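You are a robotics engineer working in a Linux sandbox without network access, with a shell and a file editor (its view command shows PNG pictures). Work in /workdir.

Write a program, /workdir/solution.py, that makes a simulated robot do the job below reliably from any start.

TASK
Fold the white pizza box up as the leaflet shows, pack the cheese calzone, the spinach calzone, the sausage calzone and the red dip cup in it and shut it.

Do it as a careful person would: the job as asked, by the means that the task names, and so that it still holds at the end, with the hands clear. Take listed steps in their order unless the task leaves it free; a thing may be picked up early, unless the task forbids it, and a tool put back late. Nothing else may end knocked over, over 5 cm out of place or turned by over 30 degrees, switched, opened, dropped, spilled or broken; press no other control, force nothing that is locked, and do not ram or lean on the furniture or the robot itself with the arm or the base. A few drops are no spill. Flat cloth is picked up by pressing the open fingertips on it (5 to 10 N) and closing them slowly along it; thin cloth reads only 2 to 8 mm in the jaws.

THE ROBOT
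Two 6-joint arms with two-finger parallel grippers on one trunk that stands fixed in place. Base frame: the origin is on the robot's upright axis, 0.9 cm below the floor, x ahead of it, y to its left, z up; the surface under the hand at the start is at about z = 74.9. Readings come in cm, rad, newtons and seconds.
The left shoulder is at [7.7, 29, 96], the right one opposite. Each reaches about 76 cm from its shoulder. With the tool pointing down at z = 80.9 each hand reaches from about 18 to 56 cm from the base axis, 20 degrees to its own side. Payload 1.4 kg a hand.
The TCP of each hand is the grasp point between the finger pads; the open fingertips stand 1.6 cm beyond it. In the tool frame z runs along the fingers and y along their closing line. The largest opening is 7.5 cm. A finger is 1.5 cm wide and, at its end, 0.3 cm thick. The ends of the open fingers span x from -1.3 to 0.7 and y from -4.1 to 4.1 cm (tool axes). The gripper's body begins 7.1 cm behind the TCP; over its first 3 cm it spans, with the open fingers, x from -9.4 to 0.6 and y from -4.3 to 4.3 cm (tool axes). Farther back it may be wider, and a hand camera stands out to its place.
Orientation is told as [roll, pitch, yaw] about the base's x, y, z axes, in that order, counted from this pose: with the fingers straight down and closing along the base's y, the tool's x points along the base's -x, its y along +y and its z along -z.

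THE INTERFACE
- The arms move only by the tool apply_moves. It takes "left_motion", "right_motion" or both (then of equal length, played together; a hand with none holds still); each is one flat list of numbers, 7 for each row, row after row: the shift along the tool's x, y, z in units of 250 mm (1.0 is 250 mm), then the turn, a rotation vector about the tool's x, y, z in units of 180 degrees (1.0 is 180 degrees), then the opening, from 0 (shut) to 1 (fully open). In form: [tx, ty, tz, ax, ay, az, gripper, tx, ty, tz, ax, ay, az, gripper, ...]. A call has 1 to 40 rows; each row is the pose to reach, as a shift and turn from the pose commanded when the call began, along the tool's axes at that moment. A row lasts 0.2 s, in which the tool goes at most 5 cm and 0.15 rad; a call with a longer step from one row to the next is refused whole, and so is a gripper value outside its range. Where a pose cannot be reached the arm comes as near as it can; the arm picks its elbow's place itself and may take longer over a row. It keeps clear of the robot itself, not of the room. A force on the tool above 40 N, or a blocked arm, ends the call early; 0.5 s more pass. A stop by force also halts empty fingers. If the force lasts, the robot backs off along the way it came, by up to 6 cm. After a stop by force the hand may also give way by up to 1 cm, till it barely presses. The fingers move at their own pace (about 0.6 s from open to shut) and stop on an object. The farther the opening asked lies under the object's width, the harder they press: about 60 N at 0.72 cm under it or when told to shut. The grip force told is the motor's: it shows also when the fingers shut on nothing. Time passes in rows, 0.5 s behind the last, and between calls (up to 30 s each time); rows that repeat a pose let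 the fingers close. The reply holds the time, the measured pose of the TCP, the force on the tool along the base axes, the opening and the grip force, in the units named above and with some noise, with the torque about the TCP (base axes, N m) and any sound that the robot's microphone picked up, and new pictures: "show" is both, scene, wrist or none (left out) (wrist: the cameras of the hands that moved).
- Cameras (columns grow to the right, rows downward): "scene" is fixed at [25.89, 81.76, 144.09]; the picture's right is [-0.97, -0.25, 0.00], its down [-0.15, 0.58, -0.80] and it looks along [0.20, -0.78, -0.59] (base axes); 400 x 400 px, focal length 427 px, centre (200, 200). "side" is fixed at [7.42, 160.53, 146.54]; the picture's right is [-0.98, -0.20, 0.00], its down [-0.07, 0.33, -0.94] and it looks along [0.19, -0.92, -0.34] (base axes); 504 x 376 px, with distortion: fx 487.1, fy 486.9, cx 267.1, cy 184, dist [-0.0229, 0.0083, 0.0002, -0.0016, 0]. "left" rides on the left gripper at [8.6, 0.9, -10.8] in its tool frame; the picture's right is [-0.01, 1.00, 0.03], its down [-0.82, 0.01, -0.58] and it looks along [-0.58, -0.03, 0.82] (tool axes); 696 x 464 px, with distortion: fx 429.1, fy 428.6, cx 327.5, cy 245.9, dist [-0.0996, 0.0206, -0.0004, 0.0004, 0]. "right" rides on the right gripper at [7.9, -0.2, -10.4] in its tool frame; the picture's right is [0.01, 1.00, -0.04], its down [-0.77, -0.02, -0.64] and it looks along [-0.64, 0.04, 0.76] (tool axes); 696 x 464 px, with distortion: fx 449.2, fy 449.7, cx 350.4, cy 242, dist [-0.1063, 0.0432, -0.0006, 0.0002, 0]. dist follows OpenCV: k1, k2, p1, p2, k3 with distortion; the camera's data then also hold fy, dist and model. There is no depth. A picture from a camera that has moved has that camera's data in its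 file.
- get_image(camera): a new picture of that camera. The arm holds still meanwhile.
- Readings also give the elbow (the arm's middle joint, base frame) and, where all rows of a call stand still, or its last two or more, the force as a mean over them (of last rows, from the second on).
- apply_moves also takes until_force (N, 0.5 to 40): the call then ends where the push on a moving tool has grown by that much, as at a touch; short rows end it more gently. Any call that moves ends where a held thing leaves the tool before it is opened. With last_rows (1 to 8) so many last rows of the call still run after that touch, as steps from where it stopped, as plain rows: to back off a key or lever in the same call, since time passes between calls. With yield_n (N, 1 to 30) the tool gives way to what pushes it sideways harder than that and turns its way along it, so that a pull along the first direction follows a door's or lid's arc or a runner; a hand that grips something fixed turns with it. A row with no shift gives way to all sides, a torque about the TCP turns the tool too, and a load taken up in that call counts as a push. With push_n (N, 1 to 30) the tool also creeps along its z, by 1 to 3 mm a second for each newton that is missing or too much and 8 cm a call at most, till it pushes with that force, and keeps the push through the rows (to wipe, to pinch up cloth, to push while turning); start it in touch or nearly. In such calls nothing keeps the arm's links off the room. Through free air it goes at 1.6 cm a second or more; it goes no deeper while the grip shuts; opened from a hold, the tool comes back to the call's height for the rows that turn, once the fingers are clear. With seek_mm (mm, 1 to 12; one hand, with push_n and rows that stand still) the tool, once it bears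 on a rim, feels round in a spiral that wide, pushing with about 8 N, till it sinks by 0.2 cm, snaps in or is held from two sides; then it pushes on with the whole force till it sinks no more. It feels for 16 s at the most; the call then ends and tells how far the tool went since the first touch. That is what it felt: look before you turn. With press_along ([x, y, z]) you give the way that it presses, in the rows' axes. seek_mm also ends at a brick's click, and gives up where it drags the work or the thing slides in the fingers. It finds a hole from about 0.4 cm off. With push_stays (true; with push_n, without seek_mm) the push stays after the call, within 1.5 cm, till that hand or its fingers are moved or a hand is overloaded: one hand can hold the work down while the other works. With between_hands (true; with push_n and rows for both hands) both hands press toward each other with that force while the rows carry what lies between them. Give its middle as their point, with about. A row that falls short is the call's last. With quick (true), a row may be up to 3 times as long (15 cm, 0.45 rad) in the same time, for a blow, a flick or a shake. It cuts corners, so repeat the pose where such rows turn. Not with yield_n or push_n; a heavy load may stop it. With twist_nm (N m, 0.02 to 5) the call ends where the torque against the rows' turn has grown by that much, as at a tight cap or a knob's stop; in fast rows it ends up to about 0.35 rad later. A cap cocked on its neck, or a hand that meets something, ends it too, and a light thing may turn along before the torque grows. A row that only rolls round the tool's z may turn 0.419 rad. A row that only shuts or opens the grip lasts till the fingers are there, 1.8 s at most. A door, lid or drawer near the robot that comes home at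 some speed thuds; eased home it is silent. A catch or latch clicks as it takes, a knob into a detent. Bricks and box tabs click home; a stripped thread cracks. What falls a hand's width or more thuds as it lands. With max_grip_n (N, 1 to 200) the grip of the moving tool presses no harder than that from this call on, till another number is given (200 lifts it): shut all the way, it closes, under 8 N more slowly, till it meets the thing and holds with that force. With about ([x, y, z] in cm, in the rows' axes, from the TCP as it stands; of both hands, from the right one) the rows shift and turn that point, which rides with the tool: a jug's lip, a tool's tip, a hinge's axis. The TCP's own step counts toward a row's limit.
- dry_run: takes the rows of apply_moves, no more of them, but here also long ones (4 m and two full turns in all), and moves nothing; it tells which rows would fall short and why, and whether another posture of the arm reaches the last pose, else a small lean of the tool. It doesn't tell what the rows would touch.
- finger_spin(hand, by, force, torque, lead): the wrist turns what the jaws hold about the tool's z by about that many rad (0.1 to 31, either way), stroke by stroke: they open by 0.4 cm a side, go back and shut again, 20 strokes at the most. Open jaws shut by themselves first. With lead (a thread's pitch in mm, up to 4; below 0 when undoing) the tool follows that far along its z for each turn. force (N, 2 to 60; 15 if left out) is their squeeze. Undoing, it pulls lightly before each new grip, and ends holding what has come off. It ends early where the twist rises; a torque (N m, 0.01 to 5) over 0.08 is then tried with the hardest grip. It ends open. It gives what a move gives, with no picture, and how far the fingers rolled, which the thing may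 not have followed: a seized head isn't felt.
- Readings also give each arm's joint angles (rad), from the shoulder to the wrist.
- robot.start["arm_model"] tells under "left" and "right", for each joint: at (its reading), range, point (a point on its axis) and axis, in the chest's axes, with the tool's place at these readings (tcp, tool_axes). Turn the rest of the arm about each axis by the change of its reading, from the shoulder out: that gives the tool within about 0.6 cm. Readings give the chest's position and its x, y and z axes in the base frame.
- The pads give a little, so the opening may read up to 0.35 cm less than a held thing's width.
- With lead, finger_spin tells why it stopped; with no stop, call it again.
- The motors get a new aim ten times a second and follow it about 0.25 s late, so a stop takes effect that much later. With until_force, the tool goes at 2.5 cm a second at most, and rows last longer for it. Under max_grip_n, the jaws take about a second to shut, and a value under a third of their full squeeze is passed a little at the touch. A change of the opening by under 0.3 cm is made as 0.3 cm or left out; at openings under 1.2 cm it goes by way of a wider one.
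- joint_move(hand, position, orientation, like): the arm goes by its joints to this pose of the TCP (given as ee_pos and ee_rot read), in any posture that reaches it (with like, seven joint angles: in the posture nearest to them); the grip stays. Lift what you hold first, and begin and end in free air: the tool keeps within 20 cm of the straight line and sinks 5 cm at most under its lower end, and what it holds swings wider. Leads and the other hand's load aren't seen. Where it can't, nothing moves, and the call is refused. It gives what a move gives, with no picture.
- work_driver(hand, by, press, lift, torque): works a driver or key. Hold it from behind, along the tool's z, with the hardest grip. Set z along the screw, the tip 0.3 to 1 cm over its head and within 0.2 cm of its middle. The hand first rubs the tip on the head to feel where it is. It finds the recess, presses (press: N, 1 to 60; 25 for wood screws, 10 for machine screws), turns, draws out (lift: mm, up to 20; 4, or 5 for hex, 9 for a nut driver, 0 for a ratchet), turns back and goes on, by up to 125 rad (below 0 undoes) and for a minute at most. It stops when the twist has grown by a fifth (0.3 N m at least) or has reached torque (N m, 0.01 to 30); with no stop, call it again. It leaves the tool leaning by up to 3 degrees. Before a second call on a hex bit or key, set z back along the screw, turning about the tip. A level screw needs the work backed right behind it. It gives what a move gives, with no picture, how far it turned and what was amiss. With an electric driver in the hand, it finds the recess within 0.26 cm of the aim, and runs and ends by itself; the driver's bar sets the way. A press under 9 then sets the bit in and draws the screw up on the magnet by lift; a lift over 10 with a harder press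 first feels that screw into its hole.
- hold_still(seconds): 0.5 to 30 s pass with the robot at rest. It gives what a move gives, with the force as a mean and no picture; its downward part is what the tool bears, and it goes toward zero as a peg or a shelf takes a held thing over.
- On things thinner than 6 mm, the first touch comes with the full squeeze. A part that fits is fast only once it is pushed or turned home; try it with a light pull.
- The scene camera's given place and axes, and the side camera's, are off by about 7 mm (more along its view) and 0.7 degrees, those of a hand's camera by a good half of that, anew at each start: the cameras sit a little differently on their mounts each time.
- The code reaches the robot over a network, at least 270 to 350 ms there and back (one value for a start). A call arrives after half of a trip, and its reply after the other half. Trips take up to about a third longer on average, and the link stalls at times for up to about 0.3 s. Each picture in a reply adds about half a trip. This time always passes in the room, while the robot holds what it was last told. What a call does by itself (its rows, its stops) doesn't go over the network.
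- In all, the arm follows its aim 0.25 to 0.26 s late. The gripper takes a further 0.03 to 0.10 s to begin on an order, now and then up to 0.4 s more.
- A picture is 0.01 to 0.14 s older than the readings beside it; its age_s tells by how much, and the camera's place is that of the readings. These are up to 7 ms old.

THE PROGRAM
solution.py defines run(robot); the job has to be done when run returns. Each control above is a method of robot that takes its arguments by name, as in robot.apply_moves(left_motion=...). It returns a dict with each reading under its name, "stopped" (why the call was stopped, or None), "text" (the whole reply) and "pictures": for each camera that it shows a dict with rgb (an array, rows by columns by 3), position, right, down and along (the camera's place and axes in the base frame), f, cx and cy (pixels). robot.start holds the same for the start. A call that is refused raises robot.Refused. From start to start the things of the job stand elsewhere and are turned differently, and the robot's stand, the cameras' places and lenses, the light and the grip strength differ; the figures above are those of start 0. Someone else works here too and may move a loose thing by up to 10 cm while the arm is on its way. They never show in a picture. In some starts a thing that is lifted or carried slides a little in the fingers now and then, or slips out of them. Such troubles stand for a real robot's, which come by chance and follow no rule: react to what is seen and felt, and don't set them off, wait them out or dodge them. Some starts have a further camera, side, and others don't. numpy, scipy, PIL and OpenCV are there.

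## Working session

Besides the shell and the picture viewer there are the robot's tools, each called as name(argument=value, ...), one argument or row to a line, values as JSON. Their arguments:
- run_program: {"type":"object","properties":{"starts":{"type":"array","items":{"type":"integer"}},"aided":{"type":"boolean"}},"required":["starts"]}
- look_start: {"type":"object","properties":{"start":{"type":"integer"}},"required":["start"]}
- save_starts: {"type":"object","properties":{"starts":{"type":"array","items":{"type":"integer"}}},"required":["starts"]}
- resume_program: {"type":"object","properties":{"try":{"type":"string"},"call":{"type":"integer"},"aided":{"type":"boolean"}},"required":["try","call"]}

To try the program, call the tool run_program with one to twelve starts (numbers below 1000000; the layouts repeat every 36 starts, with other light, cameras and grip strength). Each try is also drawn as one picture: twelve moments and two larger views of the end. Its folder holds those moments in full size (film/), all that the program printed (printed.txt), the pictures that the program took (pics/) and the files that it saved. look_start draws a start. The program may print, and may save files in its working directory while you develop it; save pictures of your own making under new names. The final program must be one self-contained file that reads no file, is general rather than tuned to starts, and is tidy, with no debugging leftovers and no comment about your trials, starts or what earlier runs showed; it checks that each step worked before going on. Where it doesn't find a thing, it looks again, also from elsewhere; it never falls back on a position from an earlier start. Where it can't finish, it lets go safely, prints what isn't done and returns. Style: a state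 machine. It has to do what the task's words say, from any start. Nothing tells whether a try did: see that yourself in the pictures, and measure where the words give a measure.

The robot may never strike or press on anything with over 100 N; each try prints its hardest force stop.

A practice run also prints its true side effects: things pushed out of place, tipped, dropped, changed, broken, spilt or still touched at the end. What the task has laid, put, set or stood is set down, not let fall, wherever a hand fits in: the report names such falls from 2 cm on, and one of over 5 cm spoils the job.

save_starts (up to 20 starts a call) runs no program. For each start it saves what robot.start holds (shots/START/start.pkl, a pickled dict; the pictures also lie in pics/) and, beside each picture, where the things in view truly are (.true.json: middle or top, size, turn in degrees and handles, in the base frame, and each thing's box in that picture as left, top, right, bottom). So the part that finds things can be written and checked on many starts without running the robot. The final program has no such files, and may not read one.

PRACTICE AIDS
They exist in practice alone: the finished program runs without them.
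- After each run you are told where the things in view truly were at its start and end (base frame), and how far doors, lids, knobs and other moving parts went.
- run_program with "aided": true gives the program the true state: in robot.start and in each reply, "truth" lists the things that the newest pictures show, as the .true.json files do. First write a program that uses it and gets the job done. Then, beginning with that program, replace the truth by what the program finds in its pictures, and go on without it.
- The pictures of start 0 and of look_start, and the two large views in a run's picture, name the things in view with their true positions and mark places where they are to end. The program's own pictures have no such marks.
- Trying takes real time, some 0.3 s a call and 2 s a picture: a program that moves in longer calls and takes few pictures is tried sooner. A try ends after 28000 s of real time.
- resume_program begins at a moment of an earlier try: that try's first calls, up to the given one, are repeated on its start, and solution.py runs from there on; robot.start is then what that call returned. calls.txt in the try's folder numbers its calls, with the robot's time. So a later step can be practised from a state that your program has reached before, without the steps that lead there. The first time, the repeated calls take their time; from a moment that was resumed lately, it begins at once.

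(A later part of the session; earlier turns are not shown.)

```bash
cd /workdir && cat dev/see.py
```

```text
NAMES = list(PANELS)


def _pieces():
    """Short pieces of the blank's edges: panel number, sample points and outward normal."""
    out = []
    for k, outline in [(k, PANELS[n][3]) for k, n in enumerate(NAMES)] + [(0, slot[::-1]) for slot in SLOTS]:
        for a, b in zip(outline, np.roll(outline, -1, 0)):
            length = np.linalg.norm(b - a)
            if length > 1.2:
                t = np.r_[b - a, 0] / length
                along = np.linspace(0.3, length - 0.3, 7 * int(length / 3.8 + 1)).reshape(-1, 7, 1)
                out += [(k, np.r_[a, 0] + t * s, cross(t, Z)) for s in along]
    return [np.array(v) for v in zip(*out)]


def _is_cut(k, point):
    """Whether this point of a panel's outline lies on a cut edge rather than on a crease."""
    creases = [n for n, p in PANELS.items() if p[0] and NAMES[k] in (n, p[0])]
    return all(abs(apply(inv(crease(n)), point)[0]) > 0.01 for n in creases)


OWNER, EDGE, OUTWARD = _pieces()
CUT = np.array([_is_cut(k, piece[3]) for k, piece in zip(OWNER, EDGE)])


def panel_poses(angles):
    return np.array(list(unfold(angles).values()))


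def first_hit(U, eye, rays):
    """Number of the panel that each ray meets first (or -1), and after how many of its lengths."""
    best, which = np.full(len(rays), np.inf), np.full(len(rays), -1)
    for k, T in enumerate(U):
        e, d = apply(inv(T), eye), rays @ T[:3, :3]
        t = (np.sign(e[2]) * CARD / 2 - e[2]) / (d[:, 2] + 1e-12)
        near = np.nonzero((t > 0) & (t < best))[0]
        near = near[within(PANELS[NAMES[k]][3], e + t[near, None] * d[near])]
        best[near], which[near] = t[near], k
    return which, best


class Outline:
    """The edges of the box that a camera should see from the pose C (box frame)."""

    def __init__(self, shot, C, angles):
        U, eye = panel_poses(angles), C[:3, 3]
        facing = np.sign(np.einsum("ki,ki->k", eye - U[:, :3, 3], U[:, :3, 2]))
        faces = U[:, :3, 2] * facing[:, None]
        local = EDGE + (facing[OWNER] * CARD / 2)[:, None, None] * Z
        R = U[OWNER, :3, :3]
        P = np.einsum("kij,knj->kni", R, local) + U[OWNER, None, :3, 3]
        uv = shot.project(P, C)
        run = uv[:, -1] - uv[:, 0]
        length = np.linalg.norm(run, axis=1) + 1e-9
        normal = run[:, ::-1] * (1, -1) / length[:, None]
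        outward, sight = np.einsum("kij,kj->ki", R, OUTWARD), P[:, 3] - eye
        normal *= np.sign(((shot.project(P[:, 3] + 0.1 * outward, C) - uv[:, 3]) * normal).sum(1))[:, None]
        distance = np.linalg.norm(sight, axis=1)
        # A cut edge that faces the camera shows its flutes as a brown band, this many pixels off the face's edge.
        band = ((shot.project(P[:, 3] - faces[OWNER] * CARD / 2, C) - uv[:, 3]) * normal).sum(1)
        band *= CUT & ((outward * sight).sum(1) < 0) & (np.abs(band) > 0.7) & (P[:, 3, 2] > 1)
        probes = np.clip(uv[:, ::3] + np.multiply.outer((-2.5, 2.5), normal)[:, :, None], -50, shot.size + 50)
        (own, behind), depth = (v.reshape(2, -1, 3) for v in first_hit(U, eye, shot.rays(probes, C)))
        faced = (own == OWNER[:, None]).all(1)
        alike = ((behind >= 0) & (np.einsum("kni,ki->kn", faces[behind], faces[OWNER]) > 0.97)).any(1)
        bare = (depth > (P[:, ::3] - eye) @ C[:3, 2] - 0.5).all((0, 2))
        keep = (((faced & ~alike) | (bare & (band != 0))) & (length > 5)
                & (shot.inside(uv, 4) & (sample(shot.hidden, uv) < 0.5)).all(1))
        self.owner, self.local, self.points, self.cut = OWNER[keep], local[keep, 3], P[keep], CUT[keep]
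        self.uv, self.normal, self.band, self.faced = uv[keep], normal[keep], band[keep], faced[keep]
        self.bright = ((behind < 0).all(1) & (faces[OWNER, 2] > 0.85))[keep]
        self.noise = np.hypot(0.5, np.where(self.bright, 0.05, 0.14) * shot.K[0, 0] / distance[keep])

    def responses(self, shot, reach):
        """The step in brightness and the strength of a brown band across each piece, from -reach to reach pixels."""
        s = np.arange(-reach - 18, reach + 19)
        uv = np.linspace(self.uv[:, :-1], self.uv[:, 1:], 3, endpoint=False, axis=2).reshape(-1, 18, 1, 2)
        S = (uv + self.normal[:, None, None] * s[:, None]).reshape(-1, len(s), 2)
        light, warmth, shown = (v.reshape(-1, 6, 3, len(s)).mean(2) for v in (
            sample(shot.light, S), sample(shot.warmth, S), shot.inside(S) & (sample(shot.hidden, S) < 0.5)))

        def at(v, offset):
            return np.take_along_axis(v, np.arange(18, len(s) - 18) + np.reshape(offset, (-1, 1, 1)), 2)

        shown = at(shown, 0) == 1
        d = np.sort((at(light, -2) + at(light, -1) - at(light, 1) - at(light, 2)) * shown / 2, 1)
        falling, rising = d[:, 1:3].mean(1), -d[:, 3:5].mean(1)
        wide = np.minimum(np.abs(self.band) + 2.5, 18).astype(int)
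        brown = (at(warmth, 0) - np.maximum(at(warmth, -wide), at(warmth, wide))) * shown
        return (np.where(self.bright[:, None], falling, np.maximum(falling, rising)),
                brown.reshape(len(brown), 3, 2, -1).mean(2).min(1))

    def candidates(self, shot, reach):
        """For each piece, the offsets of the edges found near it and their odds against chance."""
        found = []
        for step, brown, bright, band, faced in zip(*self.responses(shot, reach), self.bright, self.band, self.faced):
            kinds = [(step, 0, *((0.14, 400) if bright else (0.08, 80)))] * int(faced and abs(band) < 1.5)
            kinds += [(brown, band, np.clip(0.06 * abs(band), 0.05, 0.2), 3000)] * int(band != 0)
            offsets, odds = [], []
            for d, off, full, best in kinds:
                k = 1 + np.nonzero((d[1:-1] > np.maximum(d[:-2], full / 4 if off else 0.02)) & (d[1:-1] >= d[2:]))[0]
                offsets.append(k - reach - off + 0.5 * (d[k - 1] - d[k + 1]) / (d[k - 1] - 2 * d[k] + d[k + 1]))
                odds.append(best * np.minimum(d[k] / full, 1) ** 2)
            found.append((np.concatenate(offsets), np.concatenate(odds)))
        return found


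def match(J, noise, candidates, mean, P, beam=40):
    """Picks at most one candidate for each piece so that all agree. Gives estimate, covariance, evidence, picks."""
    x, P, score, picks = mean[None], P[None], np.zeros(1), np.zeros((1, len(J)), bool)
    for k in sorted(range(len(J)), key=lambda k: (-candidates[k][1].max(initial=0), k * 0.618 % 1)):
        offset, odds = candidates[k]
        gain = P @ J[k]
        var = gain @ J[k] + noise[k] ** 2
        miss = offset - (x @ J[k])[:, None]
        gains = np.log(odds) - (miss ** 2 / var[:, None] + np.log(2 * np.pi * var)[:, None]) / 2
        table = score[:, None] + np.c_[gains, np.where((gains.max(1, initial=0) > 0) & (var < 2 * noise[k] ** 2), -99, 0)]
        h, c = np.unravel_index(np.argsort(-table, None)[:beam], table.shape)
        used = c < len(offset)
        K = gain[h] * (used / var[h])[:, None]
        x = x[h] + K * np.c_[miss, np.zeros(len(x))][h, c, None]
        P, score, picks = P[h] - K[:, :, None] * gain[h, None], table[h, c], picks[h]
        picks[:, k] = used
    return x[0], P[0], score[0], picks[0]


def nudged(T, twist):
    return frame(rot(twist[3:6]) @ T[:3, :3], T[:3, 3] + twist[:3])


def fit_box(shot, B, carrier, angles, doubt, S):
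    """Fits the box to a picture: a small move of the camera's carrier (covariance S) and changes of the angles."""
    mount, free = inv(carrier) @ shot.T, [n for n in NAMES if doubt[n] > 0]
    prior = np.diag(np.r_[np.zeros(6), [doubt[n] ** 2 for n in free]])
    prior[:6, :6] = S
    small = np.r_[[1e-2] * 3, [1e-4] * 3, [1e-2] * len(free)]

    def state(x):
        return inv(B) @ nudged(carrier, x) @ mount, {**angles, **{n: angles[n] + d for n, d in zip(free, x[6:])}}

    x, P = np.zeros(len(prior)), prior
    for _ in range(3):
        seen = Outline(shot, *state(x))
        if len(seen.uv) < 2:
            return None

        def offsets(x):
            C, a = state(x)
            T = panel_poses(a)[seen.owner]
            return (shot.project(np.einsum("kij,kj->ki", T[:, :3, :3], seen.local) + T[:, :3, 3], C) * seen.normal).sum(1)

        J = (np.array([offsets(x + d) for d in np.diag(small)]) - offsets(x)).T / small
        reach = int(np.clip(3 * np.sqrt(np.einsum("ki,ij,kj->k", J, P + 0.1 * prior, J).max()) + 5, 8, 130))
        candidates = seen.candidates(shot, reach)
        step, P, evidence, picks = match(J, seen.noise, candidates, -x, prior)
        x = x + step
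        if np.abs(J @ step).max() < 2:
            break
    due = np.where(np.abs(seen.band) > 1.5, 4.0, np.where(seen.bright | (np.abs(seen.band) > 1), 2.0, 0.7))
    each = [(np.log(odds / (2.5 * noise)) - ((offsets - at) / noise) ** 2 / 2).max(initial=-least)
            for (offsets, odds), at, noise, least in zip(candidates, J @ step, seen.noise, due)]
    support = dict(zip(NAMES, np.bincount(seen.owner, each * seen.cut, len(NAMES))))
    return dict(move=x[:6], cov=P[:6, :6], angles=state(x)[1], doubt=dict(zip(free, np.sqrt(np.diag(P)[6:]))),
                evidence=evidence - due @ ~picks, share=(due @ picks + 4) / (due.sum() + 4), support=support, seen=seen, picks=picks)


class Errors:
    """How a true pose differs from the one read: linear in weights that the filter learns."""

    WAVES = np.random.default_rng(1).normal(size=(12, 12)) * np.r_[[1 / 22] * 3, [0.6] * 9]

    def __init__(self, chain=None):
        self.chain = chain
        self.weights = np.zeros(21 + 12 * len(self.WAVES) if chain else 6)

    def basis(self, T):
        if not self.chain:
            return np.diag([0.8] * 3 + [0.011] * 3)
        J, R, none = self.chain.jacobian(self.chain.ik(T)[0]), T[:3, :3], np.zeros((3, 3))
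        phase = self.WAVES @ np.r_[T[:3, 3], R.ravel()]
        waves = np.r_[np.cos(phase), np.sin(phase)] / np.sqrt(len(phase))
        return np.hstack([np.r_[0 * J[:3], J[3:]] * 0.04, J * 0.008, np.r_[R, none] * 0.3, np.r_[np.eye(3), none] * 0.4,
                          np.r_[none, R] * 0.01, np.kron(waves, np.diag([0.25] * 3 + [0.007] * 3))])

    def true(self, T):
        return nudged(T, self.basis(T) @ self.weights)

    def read(self, T):
        return nudged(T, -self.basis(nudged(T, -self.basis(T) @ self.weights)) @ self.weights)

    def roughly_read(self, T, q):
        """As read, for many poses with their joint angles, by the largest terms alone."""
        turn = 0.04 * self.weights[:6] @ self.chain.joints(q)[1]
        out = shift(*-0.4 * self.weights[15:18]) @ T
        out[..., :3, :3] = Rot.from_rotvec(-turn.reshape(-1, 3)).as_matrix().reshape(*turn.shape, 3) @ T[..., :3, :3]
        return out


class Belief:
    """The box's place and crease angles, and the errors of the arms and the scene camera (a Kalman filter)."""

    SLACK = np.diag([0.07] * 3 + [0.003] * 3) ** 2

    def __init__(self, errors):
        self.errors = errors
        ends = np.cumsum([4] + [len(e.weights) for e in errors.values()])
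        self.part = {n: slice(a, b) for n, a, b in zip(errors, ends, ends[1:])}
        self.P = np.eye(ends[-1])
        self.B = shift(41, 7, 74.3)
        self.angles, self.doubt = dict.fromkeys(NAMES, 0.0), dict.fromkeys(NAMES, 0.0)

    def loosen(self, cm, degrees):
        self.P[[0, 1, 3], [0, 1, 3]] += np.square([cm, cm, degrees * DEG])

    def link(self, camera, read):
        """How the state moves the camera's carrier against the box."""
        H = np.zeros((6, len(self.P)))
        H[:3, :3], H[:, 3] = -np.eye(3), -np.r_[cross(Z, read[:3, 3] - self.B[:3, 3]), Z]
        H[:, self.part[camera]] = self.errors[camera].basis(read)
        return H, H @ self.P @ H.T + self.SLACK * (0.01 if camera == "scene" else 1)

    def fit(self, shot, angles=None):
        S = self.link(shot.camera, shot.read)[1]
        return fit_box(shot, self.B, self.place(shot), angles or self.angles, self.doubt, S)

    def place(self, shot):
        """Gives the picture its true pose, as far as that is known, and returns that of its carrier."""
        carrier = self.errors[shot.camera].true(shot.read)
        shot.T = carrier @ shot.mount
        return carrier

    def study(self, shot):
        """Learns from a picture if it agrees. Gives its evidence and verdict: 1 agrees, -1 doesn't, 0 shows nothing."""
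        fit = self.fit(shot)
        if not fit:
            return 0.0, 0
        verdict = -1 if fit["share"] <= 0.6 else int(fit["evidence"] > 12)
        if verdict > 0:
            self.learn(shot, fit)
        return fit["evidence"], verdict

    def learn(self, shot, fit):
        H, S = self.link(shot.camera, shot.read)
        K = np.linalg.solve(S, H @ self.P).T
        self.correct(K @ fit["move"], K @ (S - fit["cov"]) @ K.T)
        self.angles.update(fit["angles"])
        self.doubt.update({n: max(d, 1.5) for n, d in fit["doubt"].items()})
        self.place(shot)

    def correct(self, change, gain):
        self.P -= (gain + gain.T) / 2
        self.B = frame(rz(change[3]) @ self.B[:3, :3], self.B[:3, 3] + change[:3])
        for name, e in self.errors.items():
            e.weights = e.weights + change[self.part[name]]


def search_box(shot, B, angles, span, turn):
    """The box's most likely poses within span (cm) and turn (degrees) of B, by its edges in a distant picture."""
    gx, gy = (cv2.Sobel(shot.light, cv2.CV_32F, *d) / 8 * (shot.hidden < 0.5) for d in ((1, 0), (0, 1)))
    size, way = np.minimum(np.hypot(gx, gy) / 0.05, 1), np.arctan2(-gy, -gx)
    maps = [size * (np.cos(way - k * np.pi / 8) > 0.94) for k in range(16)]
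    cm = shot.K[0, 0] / np.linalg.norm(shot.T[:3, 3] - B[:3, 3])
    maps = np.array([cv2.GaussianBlur(cv2.dilate(m, np.ones((int(1.2 * cm) + 1,) * 2)), (0, 0), 0.4 * cm) for m in maps])
    maps = np.concatenate([maps - maps.mean(0), 0.6 * (np.maximum(maps, np.roll(maps, 8, 0)) - 2 * maps.mean(0))])
    maps[:, [0, -1]] = maps[:, :, [0, -1]] = 0
    grid = np.arange(-span, span + 0.1, 1.25)
    moves = np.array([(x, y, 0) for x in grid for y in grid])
    bare = copy.copy(shot)
    bare.hidden, bare.inside = 0 * shot.hidden, lambda uv, margin: True
    found = []
    for a in np.arange(-turn, turn + 0.1, 3):
        T = B @ frame(rz(a * DEG))
        seen = Outline(bare, inv(T) @ shot.T, angles)
        uv = shot.project(apply(T, seen.points[:, ::3]) + moves[:, None, None])
        run = (uv[:, :, 2] - uv[:, :, 0]) @ (1, 1j)
        normal = run * (seen.normal @ (1, 1j)) / ((seen.uv[:, -1] - seen.uv[:, 0]) @ (1, 1j))
        u, v = np.moveaxis(np.clip(np.rint(uv[:, :, 1]), 0, shot.size - 1).astype(int), -1, 0)
        score = maps[np.rint(np.angle(normal) * 8 / np.pi).astype(int) % 16 + 16 * ~seen.bright, v, u] @ seen.faced
        found.append((score.max(), shift(*moves[score.argmax()]) @ T))
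    peaks = [f for k, f in enumerate(found) if f[0] == max(g[0] for g in found[max(k - 2, 0):k + 3])]
    return [T for _, T in sorted(peaks, key=lambda f: -f[0])[:4]]


def find_tip(shot, grey, place):
    """Pixel of a dark fingertip that is expected at this place of the tool frame, or None."""
    near, ahead = shot.pixels(apply(inv(shot.mount), [place, place + (0.4, 0, 0.6)]))
    d = unit(ahead - near)
    n = np.array([-d[1], d[0]])
    a, b = np.meshgrid(np.arange(-60, 40, 0.5), np.arange(-45, 45, 0.5), indexing="ij")
    g = sample(grey, near + a[..., None] * d + b[..., None] * n)
    dark, bright = np.percentile(g[:10], 12), np.percentile(g[-60:], 30)
    if bright < dark + 50:
        return None
    mask = cv2.morphologyEx((g < (dark + bright) / 2).astype(np.uint8), cv2.MORPH_OPEN, np.ones((5, 5), np.uint8))
    labels = cv2.connectedComponents(mask)[1]
    if not labels[0].any():
        return None
    mask = labels == np.bincount(labels[0][labels[0] > 0]).argmax()
    top = np.nonzero(mask.any(1))[0].max()
    if not 8 < top < 190 or mask[top - 8].sum() > 34:
        return None
    return near + (a[top, 0] + 0.25) * d + b[top - 4][mask[top - 4]].mean() * n


def tool_offset(shots):
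    """Where the open fingers stand against where the camera's data put them, from several pictures, or None."""
    shot, grey = shots[0], np.max([s.grey for s in shots], 0)
    tips = np.array([(0.7, 3.85, 1.35), (0.7, -3.85, 1.35)])
    found = [find_tip(shot, grey, p) for p in tips]
    if found[0] is None or found[1] is None:
        return None
    fit = least_squares(lambda x: (shot.pixels(apply(inv(shot.mount), tips + x)) - found).ravel(), np.zeros(3))
    return shift(*fit.x) if np.abs(fit.fun).max() < 3.5 else None
```

```bash
cd /workdir && cat dev/plan.py dev/job.py
```

```text
Choice = collections.namedtuple("Choice", "score arm key poses spheres blockers")
Plan = collections.namedtuple("Plan", "score work help")
NO_PLAN = Plan(-9.0, None, None)
# Where the weight of the blank acts, in the box frame.
WEIGHT = np.array([0.0, 8.5, 0.0])
# Orientations of the hand, by (tilt, direction of the tilt, turn about the fingers).
STANCES = {(t, a, s): rot(rz(a * DEG) @ Y * t * DEG) @ rz(s * DEG) @ DOWN
           for t in (0, 15, 30, 42) for a in range(0, 360, 45 if t else 360) for s in range(0, 360, 45)}


def upright(fore, flip):
    """Tool orientation in a crease's frame: closing across the crease, leaning along it."""
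    return aim((0, 0, 0), (0, np.tan(fore * DEG), -1), (0, flip, 0))[:3, :3]


def corner(R, y=0.0):
    """The lower corner of a fingertip, in the tool frame."""
    return np.array([0.6 if R[2, 0] < 0 else -0.6, y, 1.55])


def placed(R, place, y=0.0):
    return frame(R, place - R @ corner(R, y))


def leaning(fore, flip, roll, place, finger=0.0):
    """Pose, in a crease's frame, with the fingertip that stands so far outward at a place; and that fingertip."""
    U = upright(fore, flip)
    R, y = bent(roll)[:3, :3] @ U, np.sign(U[0, 1]) * finger
    return placed(R, np.asarray(place, float), y), corner(R, y)


class Ways:
    """The ways in which a hand can do something: for each key a cost and the poses passed, at these openings."""

    def __init__(self, keys, cost, poses, widths, touching=(), margin=1.0):
        self.keys = list(keys)
        self.cost = np.array([cost(*key) for key in self.keys], float)
        self.poses = np.array([poses(*key) for key in self.keys])
        self.widths, self.touching, self.margin = np.array(widths, float), touching, margin
        self.marks = []

    def resting(self, point, cost):
        """Adds a cost that depends on how far inside the table's edges a point of each way lies."""
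        self.marks.append((np.array([point(*key) for key in self.keys]), cost))
        return self

    def rank(self, cell, arm, B, tried=()):
        """The choices that this arm has with the box at B, the best first. What was tried before counts less."""
        cost = self.cost + sum(more(cell.inland(apply(B, points))) for points, more in self.marks)
        for name, key in tried:
            cost = cost + 0.25 * (name == arm.name) * np.mean(np.array(self.keys) == np.array(key), 1) ** 2
        P = B @ self.poses
        Q = arm.chain.ik(P)[0]
        room = arm.chain.ik(arm.err.roughly_read(P, Q))[1].min(1)
        smooth = np.abs(np.diff(Q, axis=1)).max((1, 2), initial=0) < 2
        ease = np.minimum(room / 0.35, 1)
        fit = np.nonzero(smooth & (room > 0.06) & (ease - cost > -0.4))[0]
        if not len(fit):
            return []
        S = arm_spheres(arm.chain, Q[fit], self.widths)
        bulk, sparse, S = S[:, :, BULK], S[:, :, SPARSE], S.reshape(len(fit), -1, 4)
        blocks = Blocks(cell.fixed() + [b for n, b in box_blocks(B, cell.ang).items()
                                        if n not in self.touching and b[0][2, 2] < 0.999])
        free = np.minimum((blocks.gap(bulk) - self.margin) / 2, (lowest(bulk) - cell.table - 0.6) / 1.2).min(1)
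        low = S[..., 2] - S[..., 3] < cell.table + 4
        hit = np.zeros((len(fit), len(cell.food)), bool)
        for k, food in enumerate(cell.food):
            hit[np.nonzero(low)[0][gap_between(S[low][:, None], food.spheres(cell.table)) < self.margin], k] = True
        score = np.minimum(ease[fit], free) - cost[fit] - 0.25 * hit.sum(1)
        return [Choice(score[k], arm, self.keys[fit[k]], self.poses[fit[k]], sparse[k],
                       list(itertools.compress(cell.food, hit[k]))) for k in np.argsort(-score) if free[k] > 0]

    def best(self, cell, *arms):
        choices = [choice for arm in arms for choice in self.rank(cell, arm, cell.B)[:1]]
        return max(choices, key=lambda choice: choice.score, default=None)


@functools.cache
def holds(*ys):
    """The ways to hold the blank down with shut fingers."""
    return Ways([(x, y, *stance) for x in (-6, 0, 6) for y in ys for stance in STANCES],
                lambda x, y, tilt, *_: 0.004 * tilt,
                lambda x, y, *stance: [placed(STANCES[stance], np.array([x, y, z])) for z in (CARD / 2, 6)],
                0).resting(lambda x, y, *_: (x, y, 0), lambda inland: 9 * (inland < 2))


def press(arm, T, force):
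    """Lowers the fingertips to the pose T and presses them down."""
    arm.line([above(T, 1), T, above(T, -0.4)], step=1.2)
    arm.bear(-force * Z)


class Step:
    """A piece of work on the box, by one hand (ways) and perhaps with the help of the other (helps)."""

    ways = helps = None
    STATION = (40.5, 15, 177)

    def __init__(self, cell, name):
        self.cell, self.name, self.C = cell, name, crease(name, cell.ang)
        self.tried = cell.tried[type(self).__name__, name]

    @property
    def H(self):
        """The frame of the crease, in the base frame."""
        return self.cell.B @ self.C

    def mismatch(self, key, places):
        """The cost of the helping hand being at these places while the other works in this way."""
        return 0.0

    def plan(self, B, least=-1.0):
        """The best plan with the box at B, if its score is over the least."""
        best = NO_PLAN
        for arm in self.cell.arms.values():
            works = [w for w in self.ways.rank(self.cell, arm, B, self.tried)[:60] if w.score > max(least, best.score)]
            if works and not self.helps:
                best = Plan(works[0].score, works[0], None)
            helps = self.helps.rank(self.cell, arm.other, B) if works and self.helps else []
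            if not helps:
                continue
            scores = np.array([h.score for h in helps])
            places, spheres = np.array([h.poses[0, :3, 3] for h in helps]), np.array([h.spheres[0] for h in helps])
            for work in works:
                both = np.minimum(scores, work.score) - self.mismatch(work.key, places)
                fit = np.nonzero(both > max(least, best.score + 0.02))[0]
                if len(fit):
                    gap = gap_between(spheres[fit], work.spheres.reshape(-1, 4))
                    both = np.where(gap > 4, np.minimum(both[fit], (gap - 4) / 4), -9)
                    k = (both + 0.001 * np.minimum(gap, 20)).argmax()
                    best = max(best, Plan(both[k], work, helps[fit[k]]), key=lambda plan: plan.score)
        return best

    def perform(self, plan):
        arm = plan.work.arm
        self.tried.append((arm.name, plan.work.key))
        if plan.help:
            self.cell.park(arm)
            self.hold(plan.help)
        else:
            self.cell.park(arm.other)
        self.work(arm, plan.work.key, plan)

    def hold(self, choice):
        """The helping hand presses the blank down."""
        self.approach(choice.arm, choice.poses[1], 0)
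        press(choice.arm, self.cell.B @ choice.poses[0], 20)
        self.cell.box.loosen(0.3, 0.5)

    def approach(self, arm, pose, width):
        """Goes to a pose over the box and checks there that it has not moved."""
        arm.go(self.cell.B @ pose, width, show="wrist")
        self.cell.confirm_box()

    def review(self, shots=None):
        """Finds out how far the work has got."""
        self.cell.measure(self.name, 0, 115, shots)


def gripping(cell, wall, fore, flip, u):
    """Pose (box frame) of the hand that holds a raised wall from above."""
    place = (-0.34, u, 3.1) if wall == "front" else (0, u, 2.5)
    return crease(wall, cell.ang) @ bent(0 if wall == "front" else -3) @ leaning(fore, flip, 0, place)[0]


def handles(cell):
    return [n for n in ("side+", "side-") if cell.ang[n] > 55] + ["front"] * bool(cell.ang["rim"] > 75)


class Move(Step):
    """Slides the box toward a place by one of its raised walls. The grip also stands a leaning side upright."""

    def __init__(self, cell, wall, target):
        super().__init__(cell, wall)
        self.way = way = inv(cell.B) @ target

        def poses(fore, flip, u, share):
            return [above(between(np.eye(4), way, t * share), z) @ gripping(cell, wall, fore, flip, u)
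                    for t, z in ((0, 6), (0, 0), (0.5, 0), (1, 0), (1, 6))]

        self.ways = Ways(itertools.product(range(-40, 41, 10), (1, -1), (0, -3, 3), (1, 0.5)),
                         lambda fore, flip, u, share: 0.005 * abs(fore) + 0.02 * abs(u) + 1.2 * (1 - share),
                         poses, 4.5, PANELS)

    def work(self, arm, key, plan):
        cell, (hover, grip) = self.cell, plan.work.poses[:2]
        self.approach(arm, hover, 5)
        arm.line(cell.B @ grip, step=1)
        arm.settle(0.4)
        arm.jaws(0, 6, max_grip_n=35)
        if arm.width < 0.08:
            raise Fault("the wall is not between the fingers")
        start, end = cell.B, between(cell.B, cell.B @ self.way, key[3])
        arm.line([above(between(start, end, t), 0.7) @ grip for t in np.linspace(0, 1, 6)] + [end @ grip], 1, 0.04)
        for food in cell.food:
            if in_box(cell, food):
                food.put(end @ inv(start) @ food.pose(0))
        cell.box.B = end
        cell.box.loosen(1.5, 4)
        arm.jaws(4, max_grip_n=200)
        arm.rise(7, show="wrist")
        shots = cell.fresh
        self.review([cell.snap("scene")] + shots)

    def review(self, shots=None):
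        if "side" in self.name:
            self.cell.upright[self.name] = self.cell.measure(self.name, 62, 92, shots)
        else:
            self.cell.study(shots)


class Drag(Step):
    """Slides the blank toward a place, without turning it, by the fingertips pressed on it."""

    def __init__(self, cell, target):
        super().__init__(cell, "back")
        way = apply(inv(cell.B) @ target, WEIGHT) - WEIGHT
        self.along = unit(way + 1e-6)
        self.way = way + 0.8 * self.along

        def cost(x, y, tilt, turn):
            arm = (x, y, 0) - WEIGHT
            return 0.06 * abs(cross(arm, self.along)[2]) - 0.01 * min(arm @ self.along, 0) + 0.004 * abs(tilt)

        def poses(x, y, tilt, turn):
            return [placed(rz(turn * DEG) @ rot(Y * tilt * DEG) @ DOWN, (x, y, z) + t * self.way)
                    for t, z in ((0, 6), (0, CARD / 2), (1, CARD / 2), (1, 6))]

        self.ways = Ways(itertools.product((0, -5, 5), (-2, 3, 8, 13, 19), range(-30, 31, 15), range(0, 360, 45)),
                         cost, poses, 7.5)
        for t in (0, 1):
            self.ways.resting(lambda x, y, *_: (x, y, 0) + t * self.way, lambda inland: 9 * (inland < 5))

    def work(self, arm, key, plan):
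        cell = self.cell
        self.approach(arm, plan.work.poses[0], 7.5)
        press(arm, cell.B @ plan.work.poses[1], 14)
        start, R = arm.pose(), cell.B[:3, :3]
        arm.nudge(R @ self.way, 0.8, push=R @ self.along * 6 - 14 * Z, loose=True)
        cell.box.B = shift(*(arm.pose() - start)[:3, 3] * (1, 1, 0) - R @ self.along * 0.8) @ cell.B
        cell.box.loosen(1.5, 5)
        arm.rise(8, show="both")
        cell.confirm_box()

    def review(self, shots=None):
        """No crease is worked on."""


def in_box(cell, food):
    return np.abs(apply(inv(cell.B), np.r_[food.place, 0])[:2]).max() < 10


def outline_spheres(angles):
    """Small spheres along the edges of all panels, in the box frame."""
    rims = {n: np.r_[rim_points(PANELS[n][3], 2.5)[0], PANELS[n][3]] for n in PANELS}
    P = np.vstack([apply(T, np.c_[rims[n], np.zeros(len(rims[n]))]) for n, T in unfold(angles).items()])
    return np.c_[P, np.full(len(P), 0.1)]


def stations(cell, ideal):
    """Poses at which the box could be worked on, as (cost, pose, food in the way), the cheapest first."""
    s = -np.sign(cell.B[0, 0])
    x, y, yaw = ideal[0], s * ideal[1], 90 + s * (ideal[2] - 90)

    def price(B):
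        return 0.012 * np.hypot(B[0, 3] - x, B[1, 3] - y) + 0.006 * abs(wrap(yaw_of(B) - yaw * DEG)) / DEG

    yield price(cell.B), cell.B, []
    outline = outline_spheres(cell.ang)
    fixed, loose = Blocks(cell.fixed()), [f for f in cell.food if not in_box(cell, f)]
    turns = {k: yaw + 8 * k for k in range(-5, 6)} if handles(cell) else {0: yaw_of(cell.B) / DEG}
    grid = [level(x + 2.5 * i, y + 3 * j, turns[k], cell.B[2, 3])
            for i, j, k in itertools.product(range(-4, 7), range(-5, 6), turns)
            if max(abs(i), abs(j), abs(k)) < 2 or (i + j + k) % 2 == 0]
    for B in sorted(grid, key=price):
        if cell.inland(apply(B, [WEIGHT, (0, 0, 0)])).min() < 6:
            continue
        swept = moved(np.array([between(cell.B, B, t) for t in np.linspace(0, 1, 9)]), outline)
        gaps = [fixed.gap(swept) - 1] + [gap_between(swept, f.spheres(cell.table)) for f in loose]
        close = [(gap[1:] < min(1.5, gap[0] - 0.2)).any() for gap in gaps]
        if not close[0]:
            yield price(B) + 0.15, B, list(itertools.compress(loose, close[1:]))


def best_station(cell, step, plan):
    """Where to do a step that has this plan where the box is, and what food is in the way there."""
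    best, budget = (-np.inf, None, None), 60
    for cost, B, blockers in stations(cell, step.STATION):
        if 0.6 - cost < best[0] or budget == 0:
            break
        cost += 0.12 * len(blockers)
        if 0.6 - cost > best[0]:
            there = plan if B is cell.B else step.plan(B, max(best[0] + cost, -1))
            budget -= best[0] > -np.inf
            if there.work and min(there.score, 0.6) - cost > best[0]:
                best = (min(there.score, 0.6) - cost, B, blockers + there.work.blockers)
    if best[1] is None:
        raise Fault(f"the {step.name} is out of reach")
    return best[1:]
def view(cell, arm, point, distance, unlike=()):
    """A picture of a point from about this far, from as steeply above as the arm can; unlike those from other poses."""
    mount = cell.mounts[arm.name]
    sight = unit(mount[:3, :3] @ (0, -0.22, 1))

    def cost(*stance):
        R = STANCES[stance]
        return 0.6 * np.arccos(-R[2] @ sight) + sum(max(0, np.sum(R * T[:3, :3]) - 1) / 4 for T in unlike)

    def poses(*stance):
        R = STANCES[stance]
        return [inv(cell.B) @ frame(R, point - R @ (mount[:3, 3] + distance * sight))]

    choice = Ways(STANCES, cost, poses, 7.5, margin=2).best(cell, arm)
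    if choice:
        arm.go(cell.B @ choice.poses[0], 7.5, show="wrist")
    return cell.fresh if choice else []


def overview(cell, point, distance, count=1):
    """Pictures of a point by both hands in turn."""
    shots = []
    for arm in cell.arms.values():
        cell.park(arm.other)
        for _ in range(count):
            shots += view(cell, arm, point, distance, [s.read for s in shots if s.camera == arm.name])
    return shots


def look_round(cell, aside=0.0):
    """Pictures of all of the table that the hands can reach."""
    shots = []
    for arm in cell.arms.values():
        cell.park(arm.other)
        for x, y, distance in ((32, 12, 45), (66, 4, 55), (58, 42, 48), (36, 52, 45)):
            shots += view(cell, arm, np.array([x + aside / 2, (y + aside) * SIDE[arm.name], cell.table]), distance)
        cell.park(arm)
    return shots + [cell.snap("scene")]


def calibrate(cell, arm, shots):
    """Learns the errors of an arm, its camera and its fingers from views of the blank with the hand turned all ways."""
    shots = [s for s in shots if s.camera == arm.name]
    cell.park(arm.other)
    for k, (height, turns) in enumerate(((15, (0, 180)), (11, (90, 270)), (12, (45, 135, 225, 315)),
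                                         (5, (0, 180)), (5, (90, 270)))):
        choice = Ways(itertools.product((0, 15), turns, (-8, 12, 20) if k < 3 else (0, 5)),
                      lambda tilt, turn, y: 0.01 * tilt + 0.01 * abs(y - 3),
                      lambda tilt, turn, y: [placed(rot(Y * -tilt * DEG) @ rz(turn * DEG) @ DOWN, np.array([0, y, height]))],
                      7.5).best(cell, arm)
        if choice:
            arm.go(cell.B @ choice.poses[0], 7.5, show="wrist")
            shots += cell.fresh
            cell.confirm_box()
        offset = tool_offset(shots) if k >= 2 else None
        if offset is not None:
            arm.offset = offset
            return


def release(cell, arm):
    """Sets down or lets go what the hand holds and lifts it clear; each move is made as far as it will go."""
    with contextlib.suppress(Fault):
        if len(arm.burden) and arm.width > 3:
            arm.nudge(-Z * (lowest(moved(arm.pose(), arm.burden)) - cell.table - CARD), 0.8, loose=True)
        arm.bear((0, 0, 0), rows=2)
    arm.burden = arm.burden[:0]
    with contextlib.suppress(Fault):
        arm.jaws(min(7.5, arm.width + 1.5 * (arm.width > 0.08)), max_grip_n=200, loose=True)
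    away = unit((arm.pose() - arm.other.pose())[:3, 3] * (1, 1, 0))
    for aside in (0 * away, 3 * away, 3 * X, 3 * Y * SIDE[arm.name]):
        height = lowest(arm.spheres()) - cell.table
        if height < 8:
            with contextlib.suppress(Fault):
                arm.rise(10 - height, aside)


def release_both(cell):
    """Frees the hands, the upper one first, as the lower one may be holding the blank in place."""
    arms = sorted(cell.arms.values(), key=lambda arm: -arm.pose()[2, 3])
    for arm in arms:
        release(cell, arm)
    for arm in arms:
        with contextlib.suppress(cell.robot.Refused):
            arm.resync()


def easiest(steps):
    """The step that is done best where the box lies, and its plan."""
    return max(((step, step.plan(step.cell.B)) for step in steps), key=lambda pair: pair[1].score, default=(None, NO_PLAN))


class State(enum.Enum):
    SURVEY = "find the box"
    SIDES = "fold the sides up"
    EARS = "fold the ears in"
    FRONT = "roll the front wall over the ears"
    FLAPS = "fold the lid's wings and flap"
    PACK = "pack the food"
    SHUT = "shut the lid"
    CHECK = "check the shut box"
    FIND_FOOD = "look for the food"
    RECOVER = "let go and look again"
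    GIVE_UP = "give up"
    DONE = "done"


class Job:
    """The state machine. A visit to a state does one piece of what the measured box still lacks."""

    STAGES = list(State)[:8]
    VISITS = {State.SURVEY: 4, State.SIDES: 28, State.EARS: 28, State.FRONT: 10, State.FLAPS: 32, State.PACK: 28,
              State.SHUT: 16, State.CHECK: 5, State.FIND_FOOD: 12, State.RECOVER: 40, State.GIVE_UP: 1}
    # How far each panel is bent so that it springs back to about upright, and the least angle that will do.
    BENDS = {"side": (164, 79), "front ear": (138, 66), "back ear": (165, 84), "wing": (170, 80), "flap": (153, 68)}

    def __init__(self, robot):
        self.cell = Cell(robot)
        self.first = self.cell.fresh
        self.state = self.stage = State.SURVEY
        self.visits = collections.Counter()
        self.step, self.trouble = None, "it did not work in several tries"

    def run(self):
        while self.state is not State.DONE:
            self.state = self.visit(self.state)

    def visit(self, state):
        self.visits[state] += 1
        if state in self.STAGES:
            self.stage, self.step = state, None
        if self.visits[state] > self.VISITS[state]:
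            return State.GIVE_UP
        try:
            return getattr(self, state.name.lower())()
        except (Fault, self.cell.robot.Refused) as fault:
            self.trouble = str(fault)
            return State.RECOVER

    def survey(self):
        cell = self.cell
        shots = look_round(cell, 4 * (self.visits[State.SURVEY] - 1))
        middle = sorted(shots[:-1], key=lambda s: abs(s.on_level(s.size / 2, cell.table)[0, 1]))[:4]
        cell.find_box(shots[-1:] + middle + self.first, 26, 180)
        blank = [(T, low - 0.8, high + 0.8) for T, low, high in box_blocks(cell.B, cell.ang).values()]
        shots, self.first = self.first + shots, []
        for arm in (None, *cell.arms.values()):
            if arm:
                calibrate(cell, arm, shots)
            for shot in shots:
                cell.box.place(shot)
            *cell.edges, foot = find_edges([Map(shot, cell.table, blank) for shot in shots], cell.B[:2, 3])
            cell.leaflet = (above(foot, cell.table), (0, -22, 0), (20, 22, 27))
        cell.watch(shots)
        return State.SIDES

    def find_food(self):
        self.cell.watch(look_round(self.cell, (0, 7, -7)[self.visits[State.FIND_FOOD] % 3]))
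        return self.stage

    def lacking(self, *kinds):
        """The next step for each panel of these kinds that does not stand yet."""
        cell, steps = self.cell, []
        for name in PANELS:
            kind = name.rstrip("+-")
            if kind not in kinds:
                continue
            bend = Ear if "ear" in kind else Sweep
            (top, least), tries = self.BENDS[kind], min(len(cell.tried[bend.__name__, name]), 3)
            if cell.ang[name] < 8 and bend is Sweep:
                steps.append(Pinch(cell, name))
            elif cell.ang[name] < least - 5 * max(tries - 1, 0):
                steps.append(bend(cell, name, min(top + 4 * tries, 172)))
        return steps

    def advance(self, steps):
        """Does the easiest of the steps, or the next thing that brings the box to a place where it can be done."""
        cell = self.cell
        if cell.food_missing():
            return State.FIND_FOOD
        step, plan = easiest(steps)
        station, blockers = best_station(cell, step, plan)
        if blockers:
            return self.carry([Carry(cell, blockers[0], aside_targets(cell, blockers[0], station))])
        if station is not cell.B:
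            step, plan = easiest([Move(cell, wall, station) for wall in handles(cell)])
            if not plan.work:
                step, plan = easiest([Drag(cell, station)])
            if not plan.work:
                raise Fault("the box cannot be moved")
        self.step = step
        step.perform(plan)
        return self.stage

    def carry(self, carries):
        self.step = max(carries, key=lambda carry: carry.score)
        if not self.step.choice:
            raise Fault(f"a {self.step.food.kind} is out of reach")
        self.step.perform()
        return self.stage

    def sides(self):
        steps = self.lacking("side")
        return self.advance(steps) if steps else State.EARS

    def ears(self):
        # The inner wall's edge is lifted first: afterwards the ears would be in the hand's way.
        flat = self.cell.ang["inner"] + self.cell.ang["rim"] < 8
        steps = [Pinch(self.cell, "inner")] if flat else self.lacking("front ear", "back ear")
        return self.advance(steps) if steps else State.FRONT

    def front(self):
        cell = self.cell
        if "front" in handles(cell):
            return State.FLAPS
        # The ears of a side that leans outward stand too high for the inner wall.
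        low = [name for name in ("side+", "side-") if cell.ang[name] < min(81, cell.upright.get(name, 90) - 4)]
        return self.advance([Move(cell, name, cell.B) for name in low] or [Roll(cell)])

    def flaps(self):
        steps = self.lacking("wing") or self.lacking("flap")
        return self.advance(steps) if steps else State.PACK

    def pack(self):
        cell = self.cell
        if cell.food_missing():
            return State.FIND_FOOD
        loose = [food for food in cell.food if not packed(cell, food)]
        if not loose:
            return State.SHUT
        carries = [Carry(cell, food, slot_targets(cell, food)) for food in loose]
        if max(carry.score for carry in carries) < 0.3:
            on_lid = [f for f in loose if np.linalg.norm(f.place - apply(cell.B, (0, 23, 0))[:2]) < 8]
            carries += [Carry(cell, food, [(cost + 0.3, T) for cost, T in lid_targets()]) for food in loose if not on_lid]
        return self.carry(carries)

    def shut(self):
        cell = self.cell
        if cell.ang["lid"] > 84:
            return State.CHECK
        return self.advance([ShutLid(cell) if lid_slope(cell) > 10 else LiftLid(cell)])

    def check(self):
        cell = self.cell
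        cell.box.loosen(1, 2)
        ShutLid(cell).review(overview(cell, apply(cell.B, (0, -8, 5)), 36))
        cell.park(*cell.arms.values())
        return State.DONE if cell.ang["lid"] > 84 else State.SHUT

    def recover(self):
        cell = self.cell
        release_both(cell)
        if self.stage is not State.SURVEY:
            shots = overview(cell, apply(cell.B, (0, 5, 0)), 44)
            cell.park(*cell.arms.values())
            shots.insert(0, cell.snap("scene"))
            cell.find_box(shots, 15, 45)
            if self.step:
                self.step.review(shots)
            if self.stage not in (State.SHUT, State.CHECK):
                cell.watch(shots)
        return self.stage

    def give_up(self):
        try:
            release_both(self.cell)
            self.cell.park(*self.cell.arms.values())
        except (Fault, self.cell.robot.Refused) as fault:
            print(f"The hands could not be drawn clear: {fault}")
        left = ", ".join(stage.value for stage in self.STAGES[self.STAGES.index(self.stage):])
        print(f"Not done: {left}. Last trouble: {self.trouble}.")
        return State.DONE


def run(robot):
    Job(robot).run()
```

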